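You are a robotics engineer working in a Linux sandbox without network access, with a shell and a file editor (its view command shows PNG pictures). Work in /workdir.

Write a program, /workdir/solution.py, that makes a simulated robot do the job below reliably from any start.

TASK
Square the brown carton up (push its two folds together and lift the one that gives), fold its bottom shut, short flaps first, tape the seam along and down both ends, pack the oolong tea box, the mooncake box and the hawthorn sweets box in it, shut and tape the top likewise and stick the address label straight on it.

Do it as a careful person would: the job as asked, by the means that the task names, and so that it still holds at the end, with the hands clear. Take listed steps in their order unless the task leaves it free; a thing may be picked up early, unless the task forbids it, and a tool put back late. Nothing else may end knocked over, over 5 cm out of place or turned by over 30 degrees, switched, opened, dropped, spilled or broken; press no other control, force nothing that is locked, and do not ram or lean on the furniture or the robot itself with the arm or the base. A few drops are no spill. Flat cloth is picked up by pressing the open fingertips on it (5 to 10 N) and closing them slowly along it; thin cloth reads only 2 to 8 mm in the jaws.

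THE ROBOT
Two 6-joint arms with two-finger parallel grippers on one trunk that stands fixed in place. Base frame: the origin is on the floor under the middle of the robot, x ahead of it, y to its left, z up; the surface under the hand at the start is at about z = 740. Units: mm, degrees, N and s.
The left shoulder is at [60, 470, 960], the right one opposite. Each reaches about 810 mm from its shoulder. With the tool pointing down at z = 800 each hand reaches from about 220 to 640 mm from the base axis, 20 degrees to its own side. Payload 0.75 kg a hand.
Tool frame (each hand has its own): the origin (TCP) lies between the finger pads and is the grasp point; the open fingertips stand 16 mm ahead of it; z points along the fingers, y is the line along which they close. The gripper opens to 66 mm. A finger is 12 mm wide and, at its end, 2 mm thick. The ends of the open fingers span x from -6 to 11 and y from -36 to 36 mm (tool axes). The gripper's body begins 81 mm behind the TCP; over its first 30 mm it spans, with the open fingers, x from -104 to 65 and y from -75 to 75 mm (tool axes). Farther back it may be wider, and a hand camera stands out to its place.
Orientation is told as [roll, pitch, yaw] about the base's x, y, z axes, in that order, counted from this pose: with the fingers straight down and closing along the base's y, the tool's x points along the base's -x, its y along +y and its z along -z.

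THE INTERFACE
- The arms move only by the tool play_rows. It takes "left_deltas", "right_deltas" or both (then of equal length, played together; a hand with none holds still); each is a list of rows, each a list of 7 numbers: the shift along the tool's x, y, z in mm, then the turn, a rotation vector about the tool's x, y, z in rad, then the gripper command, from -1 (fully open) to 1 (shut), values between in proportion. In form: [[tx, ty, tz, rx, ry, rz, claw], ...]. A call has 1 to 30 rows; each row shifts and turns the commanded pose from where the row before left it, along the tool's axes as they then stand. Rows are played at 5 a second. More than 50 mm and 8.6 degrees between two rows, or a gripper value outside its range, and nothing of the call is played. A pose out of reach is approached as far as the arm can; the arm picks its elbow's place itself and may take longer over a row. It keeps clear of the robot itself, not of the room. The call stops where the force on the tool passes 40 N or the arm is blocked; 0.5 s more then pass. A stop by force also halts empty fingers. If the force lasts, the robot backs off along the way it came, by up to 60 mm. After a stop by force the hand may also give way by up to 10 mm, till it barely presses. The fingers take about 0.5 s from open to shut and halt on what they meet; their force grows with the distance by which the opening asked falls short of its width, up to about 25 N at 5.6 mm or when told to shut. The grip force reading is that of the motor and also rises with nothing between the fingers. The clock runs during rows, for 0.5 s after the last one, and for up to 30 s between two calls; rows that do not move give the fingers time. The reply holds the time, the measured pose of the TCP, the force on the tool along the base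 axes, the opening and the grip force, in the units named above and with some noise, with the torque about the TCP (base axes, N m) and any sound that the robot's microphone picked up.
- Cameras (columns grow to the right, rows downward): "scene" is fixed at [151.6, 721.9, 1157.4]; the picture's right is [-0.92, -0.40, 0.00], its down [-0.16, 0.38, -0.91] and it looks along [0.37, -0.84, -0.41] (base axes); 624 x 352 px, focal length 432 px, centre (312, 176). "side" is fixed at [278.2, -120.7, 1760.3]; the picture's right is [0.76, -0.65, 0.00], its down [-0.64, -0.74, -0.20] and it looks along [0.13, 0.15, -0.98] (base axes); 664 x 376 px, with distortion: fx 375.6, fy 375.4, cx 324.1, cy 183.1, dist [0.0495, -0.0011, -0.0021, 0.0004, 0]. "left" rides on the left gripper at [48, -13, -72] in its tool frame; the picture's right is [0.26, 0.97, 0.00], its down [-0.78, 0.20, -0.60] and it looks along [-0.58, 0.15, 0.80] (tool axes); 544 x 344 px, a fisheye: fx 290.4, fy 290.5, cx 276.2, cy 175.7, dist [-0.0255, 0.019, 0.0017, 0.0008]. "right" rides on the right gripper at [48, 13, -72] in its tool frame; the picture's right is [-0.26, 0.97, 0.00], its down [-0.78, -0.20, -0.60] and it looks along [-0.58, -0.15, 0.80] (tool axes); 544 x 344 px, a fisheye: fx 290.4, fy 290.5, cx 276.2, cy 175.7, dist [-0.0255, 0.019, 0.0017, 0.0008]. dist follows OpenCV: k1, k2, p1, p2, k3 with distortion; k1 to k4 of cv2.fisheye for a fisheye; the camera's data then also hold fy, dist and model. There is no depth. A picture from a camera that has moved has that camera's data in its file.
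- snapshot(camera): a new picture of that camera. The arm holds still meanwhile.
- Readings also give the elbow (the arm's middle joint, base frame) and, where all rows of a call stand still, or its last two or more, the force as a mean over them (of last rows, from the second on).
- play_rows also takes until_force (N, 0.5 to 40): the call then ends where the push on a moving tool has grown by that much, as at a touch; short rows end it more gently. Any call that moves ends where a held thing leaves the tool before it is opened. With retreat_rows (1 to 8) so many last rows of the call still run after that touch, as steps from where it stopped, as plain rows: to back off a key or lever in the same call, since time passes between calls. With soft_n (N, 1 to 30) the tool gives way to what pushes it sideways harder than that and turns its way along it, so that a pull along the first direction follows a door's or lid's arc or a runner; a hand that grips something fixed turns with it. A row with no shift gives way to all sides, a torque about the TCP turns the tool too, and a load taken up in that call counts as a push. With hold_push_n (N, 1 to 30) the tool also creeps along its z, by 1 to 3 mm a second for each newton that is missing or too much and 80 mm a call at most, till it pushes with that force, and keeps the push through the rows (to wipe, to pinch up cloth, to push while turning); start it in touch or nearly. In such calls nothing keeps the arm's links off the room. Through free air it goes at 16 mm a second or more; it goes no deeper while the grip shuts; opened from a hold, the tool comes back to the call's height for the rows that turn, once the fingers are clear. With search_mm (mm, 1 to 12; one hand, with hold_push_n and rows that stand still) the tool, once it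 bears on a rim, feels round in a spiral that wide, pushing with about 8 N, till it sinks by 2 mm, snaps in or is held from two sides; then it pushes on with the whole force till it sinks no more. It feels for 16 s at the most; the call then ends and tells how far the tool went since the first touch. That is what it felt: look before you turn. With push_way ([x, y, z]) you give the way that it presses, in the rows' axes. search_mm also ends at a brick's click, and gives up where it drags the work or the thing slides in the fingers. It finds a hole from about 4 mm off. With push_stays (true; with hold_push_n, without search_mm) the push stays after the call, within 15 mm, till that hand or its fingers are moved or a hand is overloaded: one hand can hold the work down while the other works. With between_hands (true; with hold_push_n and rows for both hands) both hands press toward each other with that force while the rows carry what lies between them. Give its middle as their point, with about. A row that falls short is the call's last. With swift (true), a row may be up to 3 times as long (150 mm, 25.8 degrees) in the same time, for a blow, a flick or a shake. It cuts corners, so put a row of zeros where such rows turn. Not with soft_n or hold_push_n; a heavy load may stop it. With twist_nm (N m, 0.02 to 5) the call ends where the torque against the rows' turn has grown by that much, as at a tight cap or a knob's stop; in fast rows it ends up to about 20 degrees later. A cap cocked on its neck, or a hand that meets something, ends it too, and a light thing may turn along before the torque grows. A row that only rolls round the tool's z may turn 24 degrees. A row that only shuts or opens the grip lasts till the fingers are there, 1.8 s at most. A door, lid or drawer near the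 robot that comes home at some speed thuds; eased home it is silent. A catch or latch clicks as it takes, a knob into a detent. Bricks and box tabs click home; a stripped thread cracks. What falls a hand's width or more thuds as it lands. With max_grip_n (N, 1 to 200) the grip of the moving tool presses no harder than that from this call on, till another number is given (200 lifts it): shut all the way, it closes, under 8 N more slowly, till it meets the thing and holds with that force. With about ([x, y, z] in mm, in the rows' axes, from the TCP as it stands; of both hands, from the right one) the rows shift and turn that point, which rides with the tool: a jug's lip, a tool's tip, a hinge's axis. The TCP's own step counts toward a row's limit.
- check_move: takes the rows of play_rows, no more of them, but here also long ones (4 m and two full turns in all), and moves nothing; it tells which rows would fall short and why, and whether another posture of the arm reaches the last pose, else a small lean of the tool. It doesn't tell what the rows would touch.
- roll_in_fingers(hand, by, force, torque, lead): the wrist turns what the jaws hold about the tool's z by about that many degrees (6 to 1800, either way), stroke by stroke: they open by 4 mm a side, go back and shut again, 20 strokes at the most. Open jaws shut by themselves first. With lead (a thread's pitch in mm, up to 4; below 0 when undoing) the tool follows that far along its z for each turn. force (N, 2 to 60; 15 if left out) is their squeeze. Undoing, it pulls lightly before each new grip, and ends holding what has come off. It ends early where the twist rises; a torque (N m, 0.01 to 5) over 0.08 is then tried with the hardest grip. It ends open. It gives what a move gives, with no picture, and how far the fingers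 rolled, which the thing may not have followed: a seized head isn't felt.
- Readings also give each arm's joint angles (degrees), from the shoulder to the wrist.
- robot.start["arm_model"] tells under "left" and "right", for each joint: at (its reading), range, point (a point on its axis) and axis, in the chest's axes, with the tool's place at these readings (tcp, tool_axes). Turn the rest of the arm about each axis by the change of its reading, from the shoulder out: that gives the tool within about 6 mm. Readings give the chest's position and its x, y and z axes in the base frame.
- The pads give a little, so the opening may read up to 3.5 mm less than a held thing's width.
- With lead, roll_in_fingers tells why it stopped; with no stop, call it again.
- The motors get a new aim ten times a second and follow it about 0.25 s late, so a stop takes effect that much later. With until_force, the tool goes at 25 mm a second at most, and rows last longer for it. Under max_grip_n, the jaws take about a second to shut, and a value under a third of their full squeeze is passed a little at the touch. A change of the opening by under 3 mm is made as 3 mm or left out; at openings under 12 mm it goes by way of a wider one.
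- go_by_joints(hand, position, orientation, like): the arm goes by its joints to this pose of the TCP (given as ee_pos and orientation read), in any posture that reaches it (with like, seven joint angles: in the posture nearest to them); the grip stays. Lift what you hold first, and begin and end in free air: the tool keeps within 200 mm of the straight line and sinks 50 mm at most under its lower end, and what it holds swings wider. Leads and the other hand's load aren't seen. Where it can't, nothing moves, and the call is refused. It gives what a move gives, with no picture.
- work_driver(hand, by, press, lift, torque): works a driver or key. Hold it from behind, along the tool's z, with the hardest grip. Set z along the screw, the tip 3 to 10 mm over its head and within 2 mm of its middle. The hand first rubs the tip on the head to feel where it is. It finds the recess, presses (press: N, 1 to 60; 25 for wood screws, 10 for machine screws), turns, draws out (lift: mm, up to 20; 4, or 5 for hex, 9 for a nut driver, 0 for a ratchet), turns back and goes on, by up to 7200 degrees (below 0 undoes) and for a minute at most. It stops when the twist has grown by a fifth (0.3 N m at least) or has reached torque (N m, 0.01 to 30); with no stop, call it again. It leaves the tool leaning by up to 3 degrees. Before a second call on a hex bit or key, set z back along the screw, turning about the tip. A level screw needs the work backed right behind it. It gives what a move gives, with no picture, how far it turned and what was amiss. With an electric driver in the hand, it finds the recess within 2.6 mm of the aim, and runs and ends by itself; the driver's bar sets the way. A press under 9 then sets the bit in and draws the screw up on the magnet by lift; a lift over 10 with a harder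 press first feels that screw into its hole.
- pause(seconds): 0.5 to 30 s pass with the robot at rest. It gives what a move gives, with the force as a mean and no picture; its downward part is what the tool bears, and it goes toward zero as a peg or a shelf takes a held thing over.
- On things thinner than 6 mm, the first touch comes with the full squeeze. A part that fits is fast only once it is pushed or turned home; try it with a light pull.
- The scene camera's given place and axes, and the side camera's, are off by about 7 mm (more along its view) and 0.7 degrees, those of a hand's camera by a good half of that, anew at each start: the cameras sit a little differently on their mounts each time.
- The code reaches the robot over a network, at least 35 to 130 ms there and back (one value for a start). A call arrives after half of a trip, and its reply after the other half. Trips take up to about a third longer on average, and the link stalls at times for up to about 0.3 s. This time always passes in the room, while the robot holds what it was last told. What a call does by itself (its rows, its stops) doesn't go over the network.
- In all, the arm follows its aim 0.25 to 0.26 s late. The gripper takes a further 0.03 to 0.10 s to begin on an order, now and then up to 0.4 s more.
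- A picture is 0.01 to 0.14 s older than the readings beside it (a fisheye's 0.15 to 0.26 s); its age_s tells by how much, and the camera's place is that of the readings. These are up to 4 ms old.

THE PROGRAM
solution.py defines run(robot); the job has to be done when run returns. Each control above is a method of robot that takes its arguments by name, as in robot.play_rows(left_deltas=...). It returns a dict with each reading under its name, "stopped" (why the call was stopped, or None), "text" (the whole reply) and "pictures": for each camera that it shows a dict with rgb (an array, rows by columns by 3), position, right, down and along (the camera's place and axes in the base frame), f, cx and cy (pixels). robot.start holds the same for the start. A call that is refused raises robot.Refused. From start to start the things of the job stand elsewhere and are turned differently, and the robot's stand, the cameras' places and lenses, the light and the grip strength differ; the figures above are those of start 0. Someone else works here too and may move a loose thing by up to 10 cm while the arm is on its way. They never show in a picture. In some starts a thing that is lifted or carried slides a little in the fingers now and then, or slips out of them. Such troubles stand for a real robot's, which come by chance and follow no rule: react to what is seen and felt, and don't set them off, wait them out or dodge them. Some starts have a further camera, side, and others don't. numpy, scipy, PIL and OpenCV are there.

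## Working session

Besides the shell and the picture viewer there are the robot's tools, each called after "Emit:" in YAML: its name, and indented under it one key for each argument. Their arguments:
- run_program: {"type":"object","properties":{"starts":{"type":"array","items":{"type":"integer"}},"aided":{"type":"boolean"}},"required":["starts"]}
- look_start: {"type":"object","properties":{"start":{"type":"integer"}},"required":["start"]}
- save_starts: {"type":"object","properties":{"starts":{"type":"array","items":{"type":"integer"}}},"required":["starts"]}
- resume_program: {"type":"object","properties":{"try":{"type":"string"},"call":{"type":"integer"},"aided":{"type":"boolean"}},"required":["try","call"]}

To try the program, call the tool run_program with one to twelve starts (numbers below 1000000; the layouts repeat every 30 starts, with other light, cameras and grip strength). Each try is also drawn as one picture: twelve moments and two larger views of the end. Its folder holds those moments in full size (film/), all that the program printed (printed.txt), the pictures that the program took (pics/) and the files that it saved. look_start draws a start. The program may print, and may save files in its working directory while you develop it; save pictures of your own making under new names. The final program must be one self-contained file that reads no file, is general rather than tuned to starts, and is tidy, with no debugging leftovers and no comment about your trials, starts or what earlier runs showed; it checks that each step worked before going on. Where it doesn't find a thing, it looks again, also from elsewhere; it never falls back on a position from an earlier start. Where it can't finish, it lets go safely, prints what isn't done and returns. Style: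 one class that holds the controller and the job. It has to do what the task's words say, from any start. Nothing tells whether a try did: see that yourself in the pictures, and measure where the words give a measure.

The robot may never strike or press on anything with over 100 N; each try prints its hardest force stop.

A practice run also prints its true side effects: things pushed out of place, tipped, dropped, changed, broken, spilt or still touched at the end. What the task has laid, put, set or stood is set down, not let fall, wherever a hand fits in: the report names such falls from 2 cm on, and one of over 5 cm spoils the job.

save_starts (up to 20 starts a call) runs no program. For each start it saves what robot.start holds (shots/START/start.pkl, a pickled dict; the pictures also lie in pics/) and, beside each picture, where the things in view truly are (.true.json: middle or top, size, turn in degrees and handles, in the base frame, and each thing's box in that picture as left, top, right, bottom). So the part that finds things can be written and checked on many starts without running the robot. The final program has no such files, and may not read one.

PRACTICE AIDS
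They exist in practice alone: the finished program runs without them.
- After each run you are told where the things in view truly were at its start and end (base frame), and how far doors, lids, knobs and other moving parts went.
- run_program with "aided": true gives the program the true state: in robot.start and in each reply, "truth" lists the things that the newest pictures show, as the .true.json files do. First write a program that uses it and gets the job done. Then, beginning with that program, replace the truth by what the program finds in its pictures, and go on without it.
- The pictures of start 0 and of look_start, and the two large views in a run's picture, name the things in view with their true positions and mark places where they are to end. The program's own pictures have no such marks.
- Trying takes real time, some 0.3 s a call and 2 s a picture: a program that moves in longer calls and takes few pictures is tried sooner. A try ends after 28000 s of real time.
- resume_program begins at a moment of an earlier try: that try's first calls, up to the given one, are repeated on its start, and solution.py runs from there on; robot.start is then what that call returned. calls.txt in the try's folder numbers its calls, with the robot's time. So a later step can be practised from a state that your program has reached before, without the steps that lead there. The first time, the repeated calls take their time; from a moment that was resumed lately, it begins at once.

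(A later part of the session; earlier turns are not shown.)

```bash
cd /workdir; cat dev/src/40_table.py
```

```text
    # ---------------------------------------------------------------------------- the table

    def survey(self):
        """Calibrates, finds the things, and maps what else stands on the table."""
        views = self.calibrate()
        for name, finder in self.finders().items():
            self.things[name] = finder(views[12:]) or self.insist(finder, name)
        known = np.any([footprint(placed(*thing), 10) for thing in self.things.values()], 0)
        self.table_top = cv2.medianBlur(np.uint8((share(views, 0, (TABLE_TOP,)) > .2) | known), 5) > 0
        behind = room(self.table_top | (PLAN[..., 0] < 500))
        self.furniture = np.where(behind > 0, np.minimum(20 + 1.4 * behind, 270), 0)
        self.furniture[PLAN[..., 0] < SHELF_FRONT] = SHELF_HEIGHT

    def finders(self):
        """For each thing, what turns views into its (shape, pose), or into None."""
        return {'carton': self.find_flat, 'gun': self.find_gun, 'feeder': self.find_feeder,
                **{name: lambda views, name=name: self.find_box(name, views) for name in BOXES}}

    def find_gun(self, views):
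        parts = [(GUN_HANDLE, share(views, 44, (RED,))), (GUN_HUB, share(views, 54, (RED,))),
                 (GUN_ROLL, share(views, 50, (RED, TAPE, YELLOW)))]
        pose, score = search(parts, range(0, 360, 6))
        pose, support = fit(lambda v: placed(GUN_RED + GUN_MIDDLE, v), pose, (15, 15, 8), views, (RED,), NEARBY)
        return (GUN_BULK, pose) if score > .4 and support > .5 else None

    def find_feeder(self, views):
        parts = [(LABEL, share(views, 75, (WHITE,))), (FEEDER, share(views, 60, (WHITE, GREY, DARK)))]
        pose, score = search(parts, range(-90, 90, 5), room(share(views, 0, (TABLE_TOP,)) > .5) < 70)
        pose, support = fit(lambda v: placed(LABEL, v), pose, (15, 15, 10), views, (WHITE,), NEARBY)
        return (np.concatenate([LABEL, FEEDER]), pose) if score > .5 and support > .5 else None

    def find_box(self, name, views):
        """A box on the table, lying flat or, after a fall, on another face."""
        colour, (length, width, height) = BOXES[name]
        allowed = ~footprint(placed(*self.things['gun']), 10)
        found = []
        for size in (length, width, height), (length, height, width), (width, height, length):
            shape = box_shape(size)
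            pose, score = search([(shape, share(views, .8 * size[2], (colour,)))], range(0, 180, 6), allowed)
            pose, support = fit(lambda v: placed(shape, v), pose, (15, 15, 15), views, (colour,), NEARBY)
            if score > .35 and support > .5:
                found.append((support, shape, pose))
                if support > .8:
                    break
        return max(found, key=lambda entry: entry[0])[1:] if found else None

    def relief(self, *without):
        """The height of what stands on each cell of the plan, with a margin round it."""
        heights = self.furniture
        for name, (shape, pose) in self.things.items():
            if name not in without:
                heights = np.maximum(heights, footprint(placed(shape, pose), 4) * shape[..., 2].max())
        return heights

    def is_clear(self, hand, waypoint, width, relief):
        """Whether a hand reaches a waypoint without meeting anything in a relief."""
        points = waypoint['place'] + hand_points(width) @ waypoint['axes'].T
        return reaches(hand, waypoint) and (points[:, 2] - TABLE - lookup(relief, cells(points), 0)).min() > 3

    # -------------------------------------------------------------------------------- boxes

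    def box_grips(self, name, tilts, sideways=(0,)):
        """The ways to take a box across its width, best first: (hand, point, axes) in its own frame."""
        shape, pose = self.things[name]
        length, width, height = np.ptp(shape, axis=(0, 1))
        relief = self.relief(name)
        grips = []
        for hand, tilt, side, shift, flip in itertools.product(HANDS, tilts, sideways, (0, .25, -.25), (0, 180)):
            axes = facing(flip, tilt, side)
            grip = hand, turn(UP, flip) @ vec(shift * length, 0, height - 2 - abs(tilt) / 5), axes
            if self.can_hold(grip, pose, width, relief):
                roll = inverse(hand, *self.gripping(grip, pose).values())[5]
                cost = abs(tilt) + 2 * abs(side) + 60 * abs(shift) + 60 * (hand == LEFT) + abs(roll) / 50
                grips.append((cost, grip))
        return [grip for _, grip in sorted(grips, key=lambda entry: entry[0])]

    def gripping(self, grip, pose, lift=0):
        _, point, axes = grip
        return aim(placed(point, pose) + UP * lift, turn(UP, pose[2]) @ axes)

    def can_hold(self, grip, pose, width, relief):
        return all(self.is_clear(grip[0], self.gripping(grip, pose, lift), min(66, width + 14), relief)
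                   for lift in (0, HOVER))

    def take_box(self, name, grip):
        """Takes a box and lifts it. False, with the hand open above it, if it moved or slipped."""
        hand, (shape, pose) = grip[0], self.things[name]
        width = np.ptp(shape[..., 1])
        above = self.gripping(grip, pose, HOVER)
        behind = aim(above['place'] + 35 * above['axes'][:, 0], above['axes'])
        self.travel({hand: {**(behind if reaches(hand, behind) else above), 'claw': OPEN}}, rest=2)
        seen, support = fit(lambda v: placed(shape, v), pose, (6, 6, 6), self.look(hand), BOXES[name][:1], NEARBY)
        if support > .65:
            pose = seen
        else:
            self.find_again(name)
            change = self.things[name][1] - pose
            if norm(change[:2]) + abs(wrap(change[2], 180)) > 10:
                return False
            self.travel({hand: above})
        self.things[name] = shape, pose
        self.go({hand: [self.gripping(grip, pose, 30)]}, rest=1)
        self.settle(hand)
        held = self.move({hand: [self.gripping(grip, pose)]}, CREEP) and self.lag(hand)[2] < 6
        if held:
            self.move({hand: [aim(claw=SHUT)]}, rest=5, max_grip_n=BOX_GRIP)
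            held = self.holds(hand, width) and self.move({hand: [self.gripping(grip, pose, HOVER)]})
        if not (held and self.holds(hand, width)):
            self.move({hand: [aim(claw=OPEN), aim(), self.gripping(grip, pose, HOVER)]}, SLOW)
            return False
        return True

    def holds(self, hand, width, within=5):
        return abs(self.width(hand) - width + 1.3) < within

    def release(self, hand, width, lift):
        """Rests what the hand holds on what is under it, opens a little and rises."""
        self.bear({hand: -3 * UP})
        self.go({hand: [aim(claw=max(OPEN, opening(width + 10)))]}, rest=2)
        self.go({hand: [self.shifted(hand, 35 * UP, push=NO_PUSH)]}, SLOW)
        self.go({hand: [self.shifted(hand, (lift - 35) * UP)]})

    def find_again(self, name, hands=HANDS):
        self.things[name] = self.insist(self.finders()[name], name, hands)

    def parking(self, name, grip, zone):
        """The best pose outside a zone at which a grip can set a box down and an upright one take it."""
        hand, shape = grip[0], self.things[name][0]
        relief = self.relief(name)
        space = room((relief > 0) | ~self.table_top | zone)
        rim = corners(np.linspace(-1, 1, 5), (-1, 0, 1), (0,)) * np.ptp(shape, axis=(0, 1)) / 2
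        poses = corners(np.arange(280, 560, 20), np.arange(100, 580, 20) * SIDE[hand], np.arange(-180, 180, 30))
        free = np.array([lookup(space, cells(placed(rim, pose)), 0).min() for pose in poses])
        cost = norm(poses[:, :2] - PARKING[hand]) - 8 * np.minimum(free, 45)
        cost += np.abs(wrap(poses[:, 2] - self.things[name][1][2])) / 4
        upright = [(hand, UP * (shape[..., 2].max() - 2), facing(flip, PACKING_TILT)) for flip in (0, 180)]
        for pose in poses[free > 12][np.argsort(cost[free > 12])]:
            if self.can_hold(grip, pose, 60, relief) and any(self.can_hold(way, pose, 60, relief) for way in upright):
                return pose
        return None

    def shift_box(self, name, zone):
        """One try at moving a box out of a zone, to where a hand takes it from straight above."""
        grips = self.box_grips(name, (0, 15, -15, 30, -30, 45, -45), (0, 10, -10))
        if not grips:
            return self.draw_box(name)
        for keep_out, grip in itertools.product((zone, False), grips[:4]):
            pose = self.parking(name, grip, keep_out)
            if pose is not None:
                break
        else:
            raise RuntimeError(f'there is no room to set the {name} down')
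        hand, shape = grip[0], self.things[name][0]
        width = np.ptp(shape[..., 1])
        if self.take_box(name, grip) and self.carry(hand, self.gripping(grip, pose, HOVER), width):
            if self.move({hand: [self.gripping(grip, pose, 30)]}) and self.move({hand: [self.gripping(grip, pose, 2)]}, CREEP):
                self.release(hand, width, HOVER)
                self.things[name] = shape, pose
                if hand == LEFT:
                    self.retire(LEFT)
                return
            self.move({hand: [aim(claw=OPEN), aim(), self.gripping(grip, pose, HOVER)]}, SLOW)
        self.find_again(name)

    def draw_box(self, name):
        """Draws a box that no grip reaches toward the nearer shoulder, under a fingertip."""
        shape, pose = self.things[name]
        top = placed(UP * shape[..., 2].max(), pose)
        hand = min(HANDS, key=lambda hand: norm(SHOULDER[hand] - top))
        space = room(self.relief(name) > 12)
        rim = placed(shape, pose).reshape(-1, 3)
        shifts = {veer: 60 * heading(bearing(SHOULDER[hand] - top) + veer) for veer in range(-75, 76, 15)}
        veer = max(shifts, key=lambda veer: min(15, lookup(space, cells(rim + shifts[veer]), 0).min()) - abs(veer) / 10)
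        self.drag({hand: [top, top + shifts[veer]]}, 4)
        self.find_again(name)

    def drag(self, tracks, force):
        """Presses shut fingertips on the first points of {hand: points} and draws them along the rest."""
        def touching(hand, point):
            hinge = unit(np.cross(UP, SHOULDER[hand] - point))
            for tilt in range(0, 46, 3):
                waypoint = tip_aim(point + UP * 6 * sin(tilt), turn(hinge, tilt) @ TOOL_DOWN, SHUT)
                if all(reaches(hand, aim(waypoint['place'] + UP * lift, waypoint['axes']), 6) for lift in (0, 80)):
                    break
            return waypoint

        paths = {hand: [touching(hand, point) for point in points] for hand, points in tracks.items()}
        self.travel({hand: {**path[0], 'place': path[0]['place'] + 80 * UP} for hand, path in paths.items()})
        self.go({hand: [self.shifted(hand, -60 * UP)] for hand in paths})
        self.go({hand: [self.shifted(hand, -17 * UP)] for hand in paths}, CREEP)
        self.bear({hand: -force * UP for hand in paths})
        self.go({hand: [self.shifted(hand, point['place'] - path[0]['place'], axes=point['axes']) for point in path[1:]]
                 for hand, path in paths.items()}, SLOW)
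        self.go({hand: [aim(push=NO_PUSH), self.shifted(hand, 80 * UP)] for hand in paths})

    def carry(self, hand, target, width):
        """Travels with something in the hand. False if it slipped out."""
        try:
            self.travel({hand: target})
        except RuntimeError:
            if self.width(hand) > width - 6 and 'force' in str(self.stop_reason):
                raise
            return False
        return self.holds(hand, width)

    def clear_zone(self, zone):
        """Moves the boxes out of a zone."""
        for attempt in range(12):
            inside = [name for name in BOXES if (footprint(placed(*self.things[name])) & zone).any()]
            if not inside:
                return
            inside.sort(key=lambda name: norm(self.things[name][1][:2] - PARKING[RIGHT]))
            self.shift_box(inside[attempt // 4 % len(inside)], zone)
        raise RuntimeError('a box is in the way')

    # ---------------------------------------------------------------------- the flat carton

    def plan_slide(self):
        """Poses along which the flat carton slides, clear of what must stay, to where it can be squared."""
        start = self.things['carton'][1]
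        space = room(self.relief('carton', *BOXES) > 0)
        places = corners(np.arange(320, 520, 10), np.arange(-40, 260, 10))
        angles = np.linspace(start[2], SQUARING_POSE[2], 5 + int(abs(start[2] - SQUARING_POSE[2]) / 7))[1:]

        def crowding(points, angle):
            spots = places[:, None] + (points @ turn(UP, angle).T)[:, :2]
            return 30 * np.maximum(0, 22 - lookup(space, cells(spots), 0).min(1)) ** 2

        steps = norm(places[:, None] - places) ** 2
        cost, parents = norm(places - start[:2]) ** 2, []
        for angle in angles[:-1]:
            total = (cost + crowding(FLAT_RIM, angle))[:, None] + steps
            parents.append(total.argmin(0))
            cost = total.min(0)
        cost += crowding(SQUARING_ROOM, angles[-1]) + 2 * norm(places - SQUARING_POSE[:2]) ** 2
        path = [cost.argmin()]
        for parent in parents[::-1]:
            path.insert(0, parent[path[0]])
        return np.vstack([start, np.column_stack([places[path], angles])])

    def slide(self, path):
        """Slides the flat carton along a path of poses under two fingertips."""
        spots = corners(np.arange(-150, 151, 10), np.arange(-100, 101, 10), (10,))
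        tracks = np.stack([placed(spots, pose) for pose in path], 1)
        costs = {hand: norm(tracks[..., :2] - (380, 100 * SIDE[hand])).max(1) for hand in HANDS}
        apart = (tracks[:, None, :, 1] - tracks[None, :, :, 1]).min(2)
        cost = costs[LEFT][:, None] + 2 * costs[RIGHT] + 20 * np.maximum(0, 175 - apart)
        self.drag(dict(zip(HANDS, tracks[list(np.unravel_index(cost.argmin(), cost.shape))])), 6)

    def lay_out(self):
        """Brings the flat carton to where it can be squared, with the boxes out of the way."""
        for _ in range(8):
            path = self.plan_slide()
            zone = np.any([footprint(placed(FLAT, pose), 12) for pose in path[1:]], 0)
            zone |= footprint(placed(FINGER_LANE, path[-1]), 12) | (norm(PLAN - WORK_POSE[:2]) < 200)
            self.clear_zone(zone)
            views = self.look_from(REST)
            moved = False
            for name, finder in self.finders().items():
                before = self.things[name][1]
                self.things[name] = finder(views) or self.things[name]
                moved |= norm(self.things[name][1][:2] - before[:2]) > 15
            if moved:
                continue
            if norm(path[-1, :2] - path[0, :2]) < 18 and abs(path[-1, 2] - path[0, 2]) < 6:
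                return
            self.slide(path[np.abs(path[:, 2] - path[0, 2]) < 56])
            self.find_again('carton')
        raise RuntimeError('the flat carton does not come into place')
```

```bash
cd /workdir; cat dev/src/50_carton.py
```

```text
    # -------------------------------------------------------------------- the opened carton

    def find_carton(self, form, guesses, spread, hands=HANDS):
        """Finds the opened carton, whose shape is form(*angles), from guesses (x, y, heading, *angles)."""
        def finder(views):
            found = []
            for moved, guess in itertools.product((False, True), guesses):
                if moved:
                    guess = search_near(views, form(*guess[3:]), guess, CARTON_COLOURS)
                found.append(fit(lambda v: placed(form(*v[3:]), v), guess, (15, 15, 8, *spread), views, CARTON_COLOURS))
                if found[-1][1] > .85 or len(found) >= len(guesses) and max(entry[1] for entry in found) > .68:
                    break
            values, support = max(found, key=lambda entry: entry[1])
            return (form(*values[3:]), values) if support > .5 else None

        self.things['carton'] = self.insist(finder, 'carton', hands)
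        return self.things['carton'][1]

    def find_standing(self, *flaps, near=None, hands=HANDS):
        """Finds the standing carton. flaps are guesses of its upper flaps' angles."""
        near = self.things['carton'][1] if near is None else near
        return self.find_carton(lambda *upper: standing_carton(self.level, upper),
                                [vec(*near[:3], *upper) for upper in flaps or [near[3:]]],
                                np.full(4, .1 if flaps == (FOLDED,) else 10), hands)

    def square(self):
        """Opens the flat carton into a tube with square corners."""
        corner = 0
        for tilts in [(14, 40), (11, 35), (17, 44)] * 2:
            if corner < 8:
                self.lay_out()
                flat = self.things['carton'][1]
                pose = vec(*placed(-70 * AHEAD, flat)[:2], flat[2], 0)
            self.raise_walls(pose, *tilts)
            pushed = vec(*placed(130 * AHEAD, pose)[:2], pose[2], 90)
            pose = self.find_carton(lying_carton, [pushed, *(vec(*pose[:3], angle) for angle in (2, 25, 50))], (10,))
            corner = pose[3]
            if corner > 83:
                return
            if corner < 8:
                self.find_again('carton')
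        raise RuntimeError('the carton does not stay square')

    def raise_walls(self, pose, left_tilt, right_tilt):
        """Pushes the two folds together, swings the one that gives up, and presses it well past the square."""
        across, start = heading(pose[2]), pose[3]

        def spoke(angle):
            return across * cos(angle) + UP * sin(angle)

        def fingers(angle, gap=0, lift=0, squeeze=0, swing=0, weight=0):
            """Late in the swing the left hand pushes the lower wall on, under the fold."""
            push = swing * spoke(angle + 90) - squeeze * spoke(angle)
            slid = 140 * max(0, cos(75) - cos(angle))
            tilts = (np.interp(angle, (30, 80, 115), (left_tilt, 28, 46)),
                     np.interp(angle, (30, 60, 90, 115), (right_tilt, 45, 35, 15)))
            foot = placed(vec(slid - 100 - gap - 3 * sin(angle), 0, 12 * sin(tilts[0]) + angle / 20 + lift), pose)
            fold = placed(vec(slid + 100, 0, 3 + 5 * cos(angle) + lift), pose) + (140 + gap) * spoke(angle)
            block = -push * (1, 1, 0) + min(3, slid) * across - 3 * UP * (lift == 0)
            return {LEFT: tip_aim(foot, facing(pose[2], tilts[0]), opening(20), block, -1),
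                    RIGHT: tip_aim(fold, facing(pose[2] + 180, tilts[1]), opening(20), push - UP * weight, -1)}

        def both(*stages):
            return {hand: [stage[hand] for stage in stages] for hand in HANDS}

        def swinging(*angles):
            return both(*(fingers(angle, 0, 0, np.interp(angle, (20, 60, 90, 115), (22, 13, 9, 12)),
                                  np.interp(angle, (80, 115), (5, 8))) for angle in angles))

        def pressing(angles, weight):
            """From where the right hand is, past the square, along the arc of the fold."""
            place = self.pose(RIGHT)[0]
            first = 90 + np.degrees(np.arccos(np.clip((place[2] - TABLE - 22) / 140, .7, .95)))
            return [aim(place + 140 * (spoke(angle) - spoke(first)), push=-weight * UP) for angle in angles]

        self.travel(fingers(start, 14, 100))
        self.go(both(fingers(start, 14, 15)), rest=1)
        self.settle(*HANDS, within=2)
        self.go(both(fingers(start, 14, weight=3), fingers(start, squeeze=6, weight=3),
                     fingers(start, squeeze=22 if start < 20 else 12, weight=2)), CREEP, rest=1)
        raised = self.move(swinging(start + 6, start + 14, start + 22), CREEP, rest=1) and norm(self.lag(RIGHT)) < 22
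        if raised and self.move(swinging(*np.linspace(min(start + 30, 117), 117, 10)), SLOW, rest=1):
            self.move({RIGHT: [aim(self.pose(RIGHT)[0], push=-12 * UP)]}, CREEP)
            self.move({LEFT: [self.shifted(LEFT, rise * UP - back * across, push=NO_PUSH)
                              for rise, back in ((0, 0), (5, 30), (110, 125))]}, SLOW)
            self.move({RIGHT: pressing((134,), 12)}, CREEP, rest=1)
            self.bear({RIGHT: -14 * UP})
            self.wait(18)
            self.move({RIGHT: [*pressing((125, 112, 100), 4), aim(push=NO_PUSH)]}, CREEP)
            self.go({RIGHT: [self.shifted(RIGHT, 30 * UP + 15 * across), self.shifted(RIGHT, 70 * UP + 120 * across)]})
        else:
            self.move({hand: [self.shifted(hand, 15 * UP - 30 * SIDE[hand] * across, push=NO_PUSH),
                              self.shifted(hand, 120 * UP - 60 * SIDE[hand] * across)] for hand in HANDS}, SLOW)

    def stand_up(self, level):
        """Pinches the upper flap of the lying carton and sets the carton on its far end."""
        pose = self.things['carton'][1]
        start = vec(*placed(70 * cos(pose[3]) * AHEAD, pose)[:2], wrap(pose[2] + 180))
        skew = np.clip(55 - start[2], -18, 18)
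        grip = frame(vec(sin(skew), 0, -cos(skew)), -LEFTWARD)

        def holding(tipped, lead=0, lift=0, back=0, claw=None):
            spot = STANDING_POSE + (start - STANDING_POSE) * tipped / 90
            middle = placed(UP * (level * cos(tipped) + 73 * sin(tipped) + lift), spot)
            axes = turn(UP, spot[2]) @ turn(AHEAD, lead - tipped) @ grip
            flap = turn(UP, spot[2]) @ turn(AHEAD, -tipped) @ vec(0, -71.5, LONG_HINGE + 24)
            return aim(middle + flap - back * axes[:, 2] * (1, 1, tipped < 45), axes, claw)

        self.travel({LEFT: holding(90, 30, 90, 100, OPEN)})
        self.go({LEFT: [holding(90, 24, 12, 95), holding(90, 18, 5, 45)]})
        self.go({LEFT: [holding(90, 10, 2)]}, SLOW, rest=1)
        self.settle(LEFT, within=2)
        self.go({LEFT: [aim(claw=SHUT)]}, rest=5, max_grip_n=200)
        if self.holds(LEFT, 4, 2) and self.move({LEFT: [holding(tipped, 0, 30) for tipped in range(75, -1, -15)]}):
            self.move({LEFT: [holding(0, 2, -1)]}, CREEP, rest=1)
        self.go({LEFT: [aim(claw=opening(36))]}, rest=2)
        self.go({LEFT: [self.shifted(LEFT, -95 * self.goal[LEFT]['axes'][:, 2])]})
        self.level = level
        self.find_standing(STRAIGHT, near=STANDING_POSE)

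    def at_flap(self, wall, angle, radius, gap, along=0):
        """A point gap outside an upper flap that stands at an angle, and the flap's outward normal.

        wall is the outward direction of the flap's wall in the carton's axes.
        """
        pose = self.things['carton'][1]
        half, hinge = (100, SHORT_HINGE) if wall[0] else (70, LONG_HINGE)
        normal = wall * cos(angle) + UP * sin(angle)
        point = wall * (half - radius * sin(angle)) + UP * (self.level + hinge + radius * cos(angle))
        point = point + gap * normal + along * (LEFTWARD if wall[0] else AHEAD)
        return placed(point, pose), turn(UP, pose[2]) @ normal

    def place_carton(self, target):
        """Pinches the left flap of the standing carton and moves the carton to a pose.

        A flap that is spread wide is lifted by the closing fingers, which keeps the hand off the shelf.
        """
        for _ in range(4):
            pose = self.things['carton'][1]
            if norm(pose[:2] - target[:2]) < 12 and abs(pose[2] - target[2]) < 4:
                return
            angle = pose[5] + np.clip(-45 - pose[5], 0, 17)
            axes = turn(UP, pose[2]) @ turn(AHEAD, angle) @ facing(180, 0)
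            place, _ = self.at_flap(LEFTWARD, angle, 35, 1.5)
            self.travel({LEFT: aim(place - 110 * axes[:, 2], axes, OPEN)})
            self.go({LEFT: [aim(place - 60 * axes[:, 2])]})
            self.go({LEFT: [aim(place)]}, SLOW, rest=1)
            self.go({LEFT: [aim(claw=SHUT)]}, rest=5, max_grip_n=200)
            if self.holds(LEFT, 4, 2):
                swing = turn(UP, target[2] - pose[2])
                end = placed(0 * UP, target) + swing @ (place - placed(0 * UP, pose))
                self.move({LEFT: [aim(place + 6 * UP), aim(end + 6 * UP, swing @ axes), aim(end)]}, SLOW, rest=1)
            self.go({LEFT: [aim(claw=opening(50))]}, rest=2)
            self.go({LEFT: [self.shifted(LEFT, -90 * self.goal[LEFT]['axes'][:, 2])]})
            self.find_standing(near=vec(*target, *pose[3:]))
        raise RuntimeError('the carton does not come into place')

    def fold_short_flaps(self, hold):
        """Folds both short flaps in as far as they go and holds them there, so that they stay level."""
        angle_of = self.things['carton'][1][2]

        def finger(hand, angle, radius=50, gap=5, force=0):
            tilt = np.interp(angle, (95, 140), (25, 13))
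            place, normal = self.at_flap(SIDE[hand] * AHEAD, angle, radius, gap, -20)
            axes = turn(UP, angle_of) @ turn(LEFTWARD, tilt * SIDE[hand]) @ facing(-90, 12)
            return tip_aim(place, axes, SHUT, -force * normal)

        self.travel({hand: finger(hand, 0, 130, 40) for hand in HANDS})
        self.go({hand: [finger(hand, 0, 48, 25)] for hand in HANDS})
        self.go({hand: [finger(hand, 0, 48), *(finger(hand, angle, force=7) for angle in range(13, 144, 13))]
                 for hand in HANDS}, SLOW, rest=1)
        self.go({hand: [finger(hand, 146, force=11)] for hand in HANDS}, SLOW)
        self.wait(hold)
        self.go({hand: [finger(hand, 130), finger(hand, 105), finger(hand, 80), finger(hand, 30, 110)]
                 for hand in HANDS})

    def fold_long_flaps(self):
        """Folds both long flaps shut and leaves the right hand holding them down astride the seam."""
        pose = self.things['carton'][1]
        start = {LEFT: pose[5], RIGHT: pose[3]}
        axes = {LEFT: facing(pose[2] - 110, 45), RIGHT: facing(pose[2] + 40, 45)}

        def finger(hand, angle, radius=52, gap=0, force=0):
            gap += 8 + np.interp(angle, (-60, -20, 0), (8, 0, 0))
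            place, normal = self.at_flap(SIDE[hand] * LEFTWARD, angle, radius, gap, 68)
            return tip_aim(place, axes[hand], SHUT, -force * normal)

        self.travel({hand: finger(hand, start[hand], 105, 60) for hand in HANDS})
        self.go({hand: [finger(hand, start[hand], gap=25)] for hand in HANDS})
        self.go({hand: [finger(hand, start[hand]),
                        *(finger(hand, angle, force=max(4, angle / 10)) for angle in np.linspace(start[hand], 90, 11)[1:])]
                 for hand in HANDS}, SLOW, rest=1)
        self.bear({hand: -9 * UP for hand in HANDS})
        if max(self.pose(hand)[0][2] - finger(hand, 90)['place'][2] for hand in HANDS) > 9:
            raise RuntimeError('the long flaps do not lie flat')
        self.go({RIGHT: [self.shifted(RIGHT, 9 * UP, push=NO_PUSH), self.astride(HOLD_AT, 0, 9), aim()]}, CREEP)
        self.go({RIGHT: [self.astride(HOLD_AT, 15)]}, CREEP, rest=1)
        self.go({LEFT: [self.shifted(LEFT, 100 * UP + 60 * heading(pose[2] + 90), push=NO_PUSH)]})

    def astride(self, along, force, lift=0):
        """The waypoint of the right hand with a fingertip on each side of the seam."""
        pose = self.things['carton'][1]
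        return tip_aim(placed(vec(along, 0, self.level + ON_BOTTOM + lift), pose), facing(pose[2] + 40, 45),
                       opening(60), -force * UP, 1)

    def turn_over(self):
        """Turns the carton from its open flaps onto its taped bottom."""
        pose = vec(*self.things['carton'][1][:3], 0)
        for _ in range(4):
            self.roll_carton(pose[:3], round(pose[3]))
            pose = self.find_carton(rolled_carton, [vec(*ROLLING_POSE, rolled) for rolled in (180, 90, 0)], (.01,))
            if pose[3] > 135:
                self.level = ON_BOTTOM
                self.things['carton'] = standing_carton(ON_BOTTOM, STRAIGHT), vec(*pose[:3], *STRAIGHT)
                return
        raise RuntimeError('the carton does not turn over')

    def roll_carton(self, start, done):
        """Pushes the carton clear of the shelf and rolls it on by quarter turns, squeezed between its long walls.

        The right hand's shut fingers are the pivot. The left hand's two fingertips bear and turn
        the carton, for which they must stand nearly square on its wall.
        """
        def squeezing(hand, rolled, wrist=0, lift=0, gap=0, force=0, pushed=1):
            spot = start + (ROLLING_POSE - start) * pushed
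            if hand == LEFT:
                tilt = 52 + 31 * pushed
                axes = turn(UP, spot[2]) @ turn(LEFTWARD, wrist) @ facing(-90, tilt)
            else:
                tilt, axes = 52, facing(90 + spot[2] / 8, 52)
            place = vec(0, SIDE[hand] * (73 + gap + 6 * cos(tilt)), pivot_height(rolled) + lift + 13 * (1 - pushed))
            push = -force * SIDE[hand] * heading(spot[2] + 90)
            return tip_aim(placed(place, spot), axes, OPEN if hand == LEFT else SHUT, push)

        def both(*stages):
            return {hand: [squeezing(hand, *stage) for stage in stages] for hand in HANDS}

        near = squeezing(LEFT, done, lift=60, gap=45, pushed=0)
        self.travel({RIGHT: squeezing(RIGHT, done, lift=90, gap=50, pushed=0)})
        self.by_joints(LEFT, inverse(LEFT, near['place'], near['axes'], ROLLING_POSTURE))
        self.go(both((done, 0, 0, 15, 0, 0)))
        self.go(both(*((done, 0, 0, 0, 4, pushed) for pushed in (0, .3, .6)), (done, 0, 0, 0, 2), (done, 0, 0, 12)), CREEP)
        for first in range(done, 180, 90):
            last = first + 90
            self.go(both((first, 0, 0, 15), (first, first, 0, 12)), rest=1)
            self.settle(*HANDS, within=2)
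            self.go(both((first, first), (first, first, 0, 0, SQUEEZE)), CREEP, rest=1)
            self.go(both(*((first + part, first - part, 20, 0, SQUEEZE) for part in range(0, 91, 15))), SLOW)
            self.go(both((last, first - 90, -2, 0, SQUEEZE), (last, first - 90), (last, first - 90, 0, 15)), CREEP)
        self.go(both((180, 0, 70, 35, 0, .8), (180, 0, 140, 50, 0, .6)))

    def spread_flaps(self):
        """Bends both long flaps outward, so that a hand fits into the carton."""
        def finger(hand, angle, radius=52, gap=0, force=0):
            gap += np.interp(angle, (-20, 0), (4, 9))
            place, normal = self.at_flap(SIDE[hand] * LEFTWARD, angle, radius, -gap)
            axes = facing(self.things['carton'][1][2] + 90 + 90 * SIDE[hand], 32, np.interp(angle, (-100, -40), (-18, 0)))
            return tip_aim(place, axes, SHUT, force * normal)

        for bend in (-106, -118, -130):
            self.place_carton(WORK_POSE)
            self.travel({hand: finger(hand, 0, 130, 10) for hand in HANDS})
            self.go({hand: [finger(hand, 0, gap=10)] for hand in HANDS}, SLOW)
            self.go({hand: [finger(hand, 0), *(finger(hand, angle, force=9) for angle in np.linspace(-12, bend, 9))]
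                     for hand in HANDS}, SLOW, rest=1)
            self.wait(4)
            self.go({hand: [finger(hand, -95), finger(hand, -70), finger(hand, -45), finger(hand, -35, 130)]
                     for hand in HANDS})
            pose = self.find_standing((-60, 0, -60, 0), (-35, 0, -35, 0))
            if max(pose[3], pose[5]) < -50:
                return
        raise RuntimeError('the long flaps do not stay open')
```

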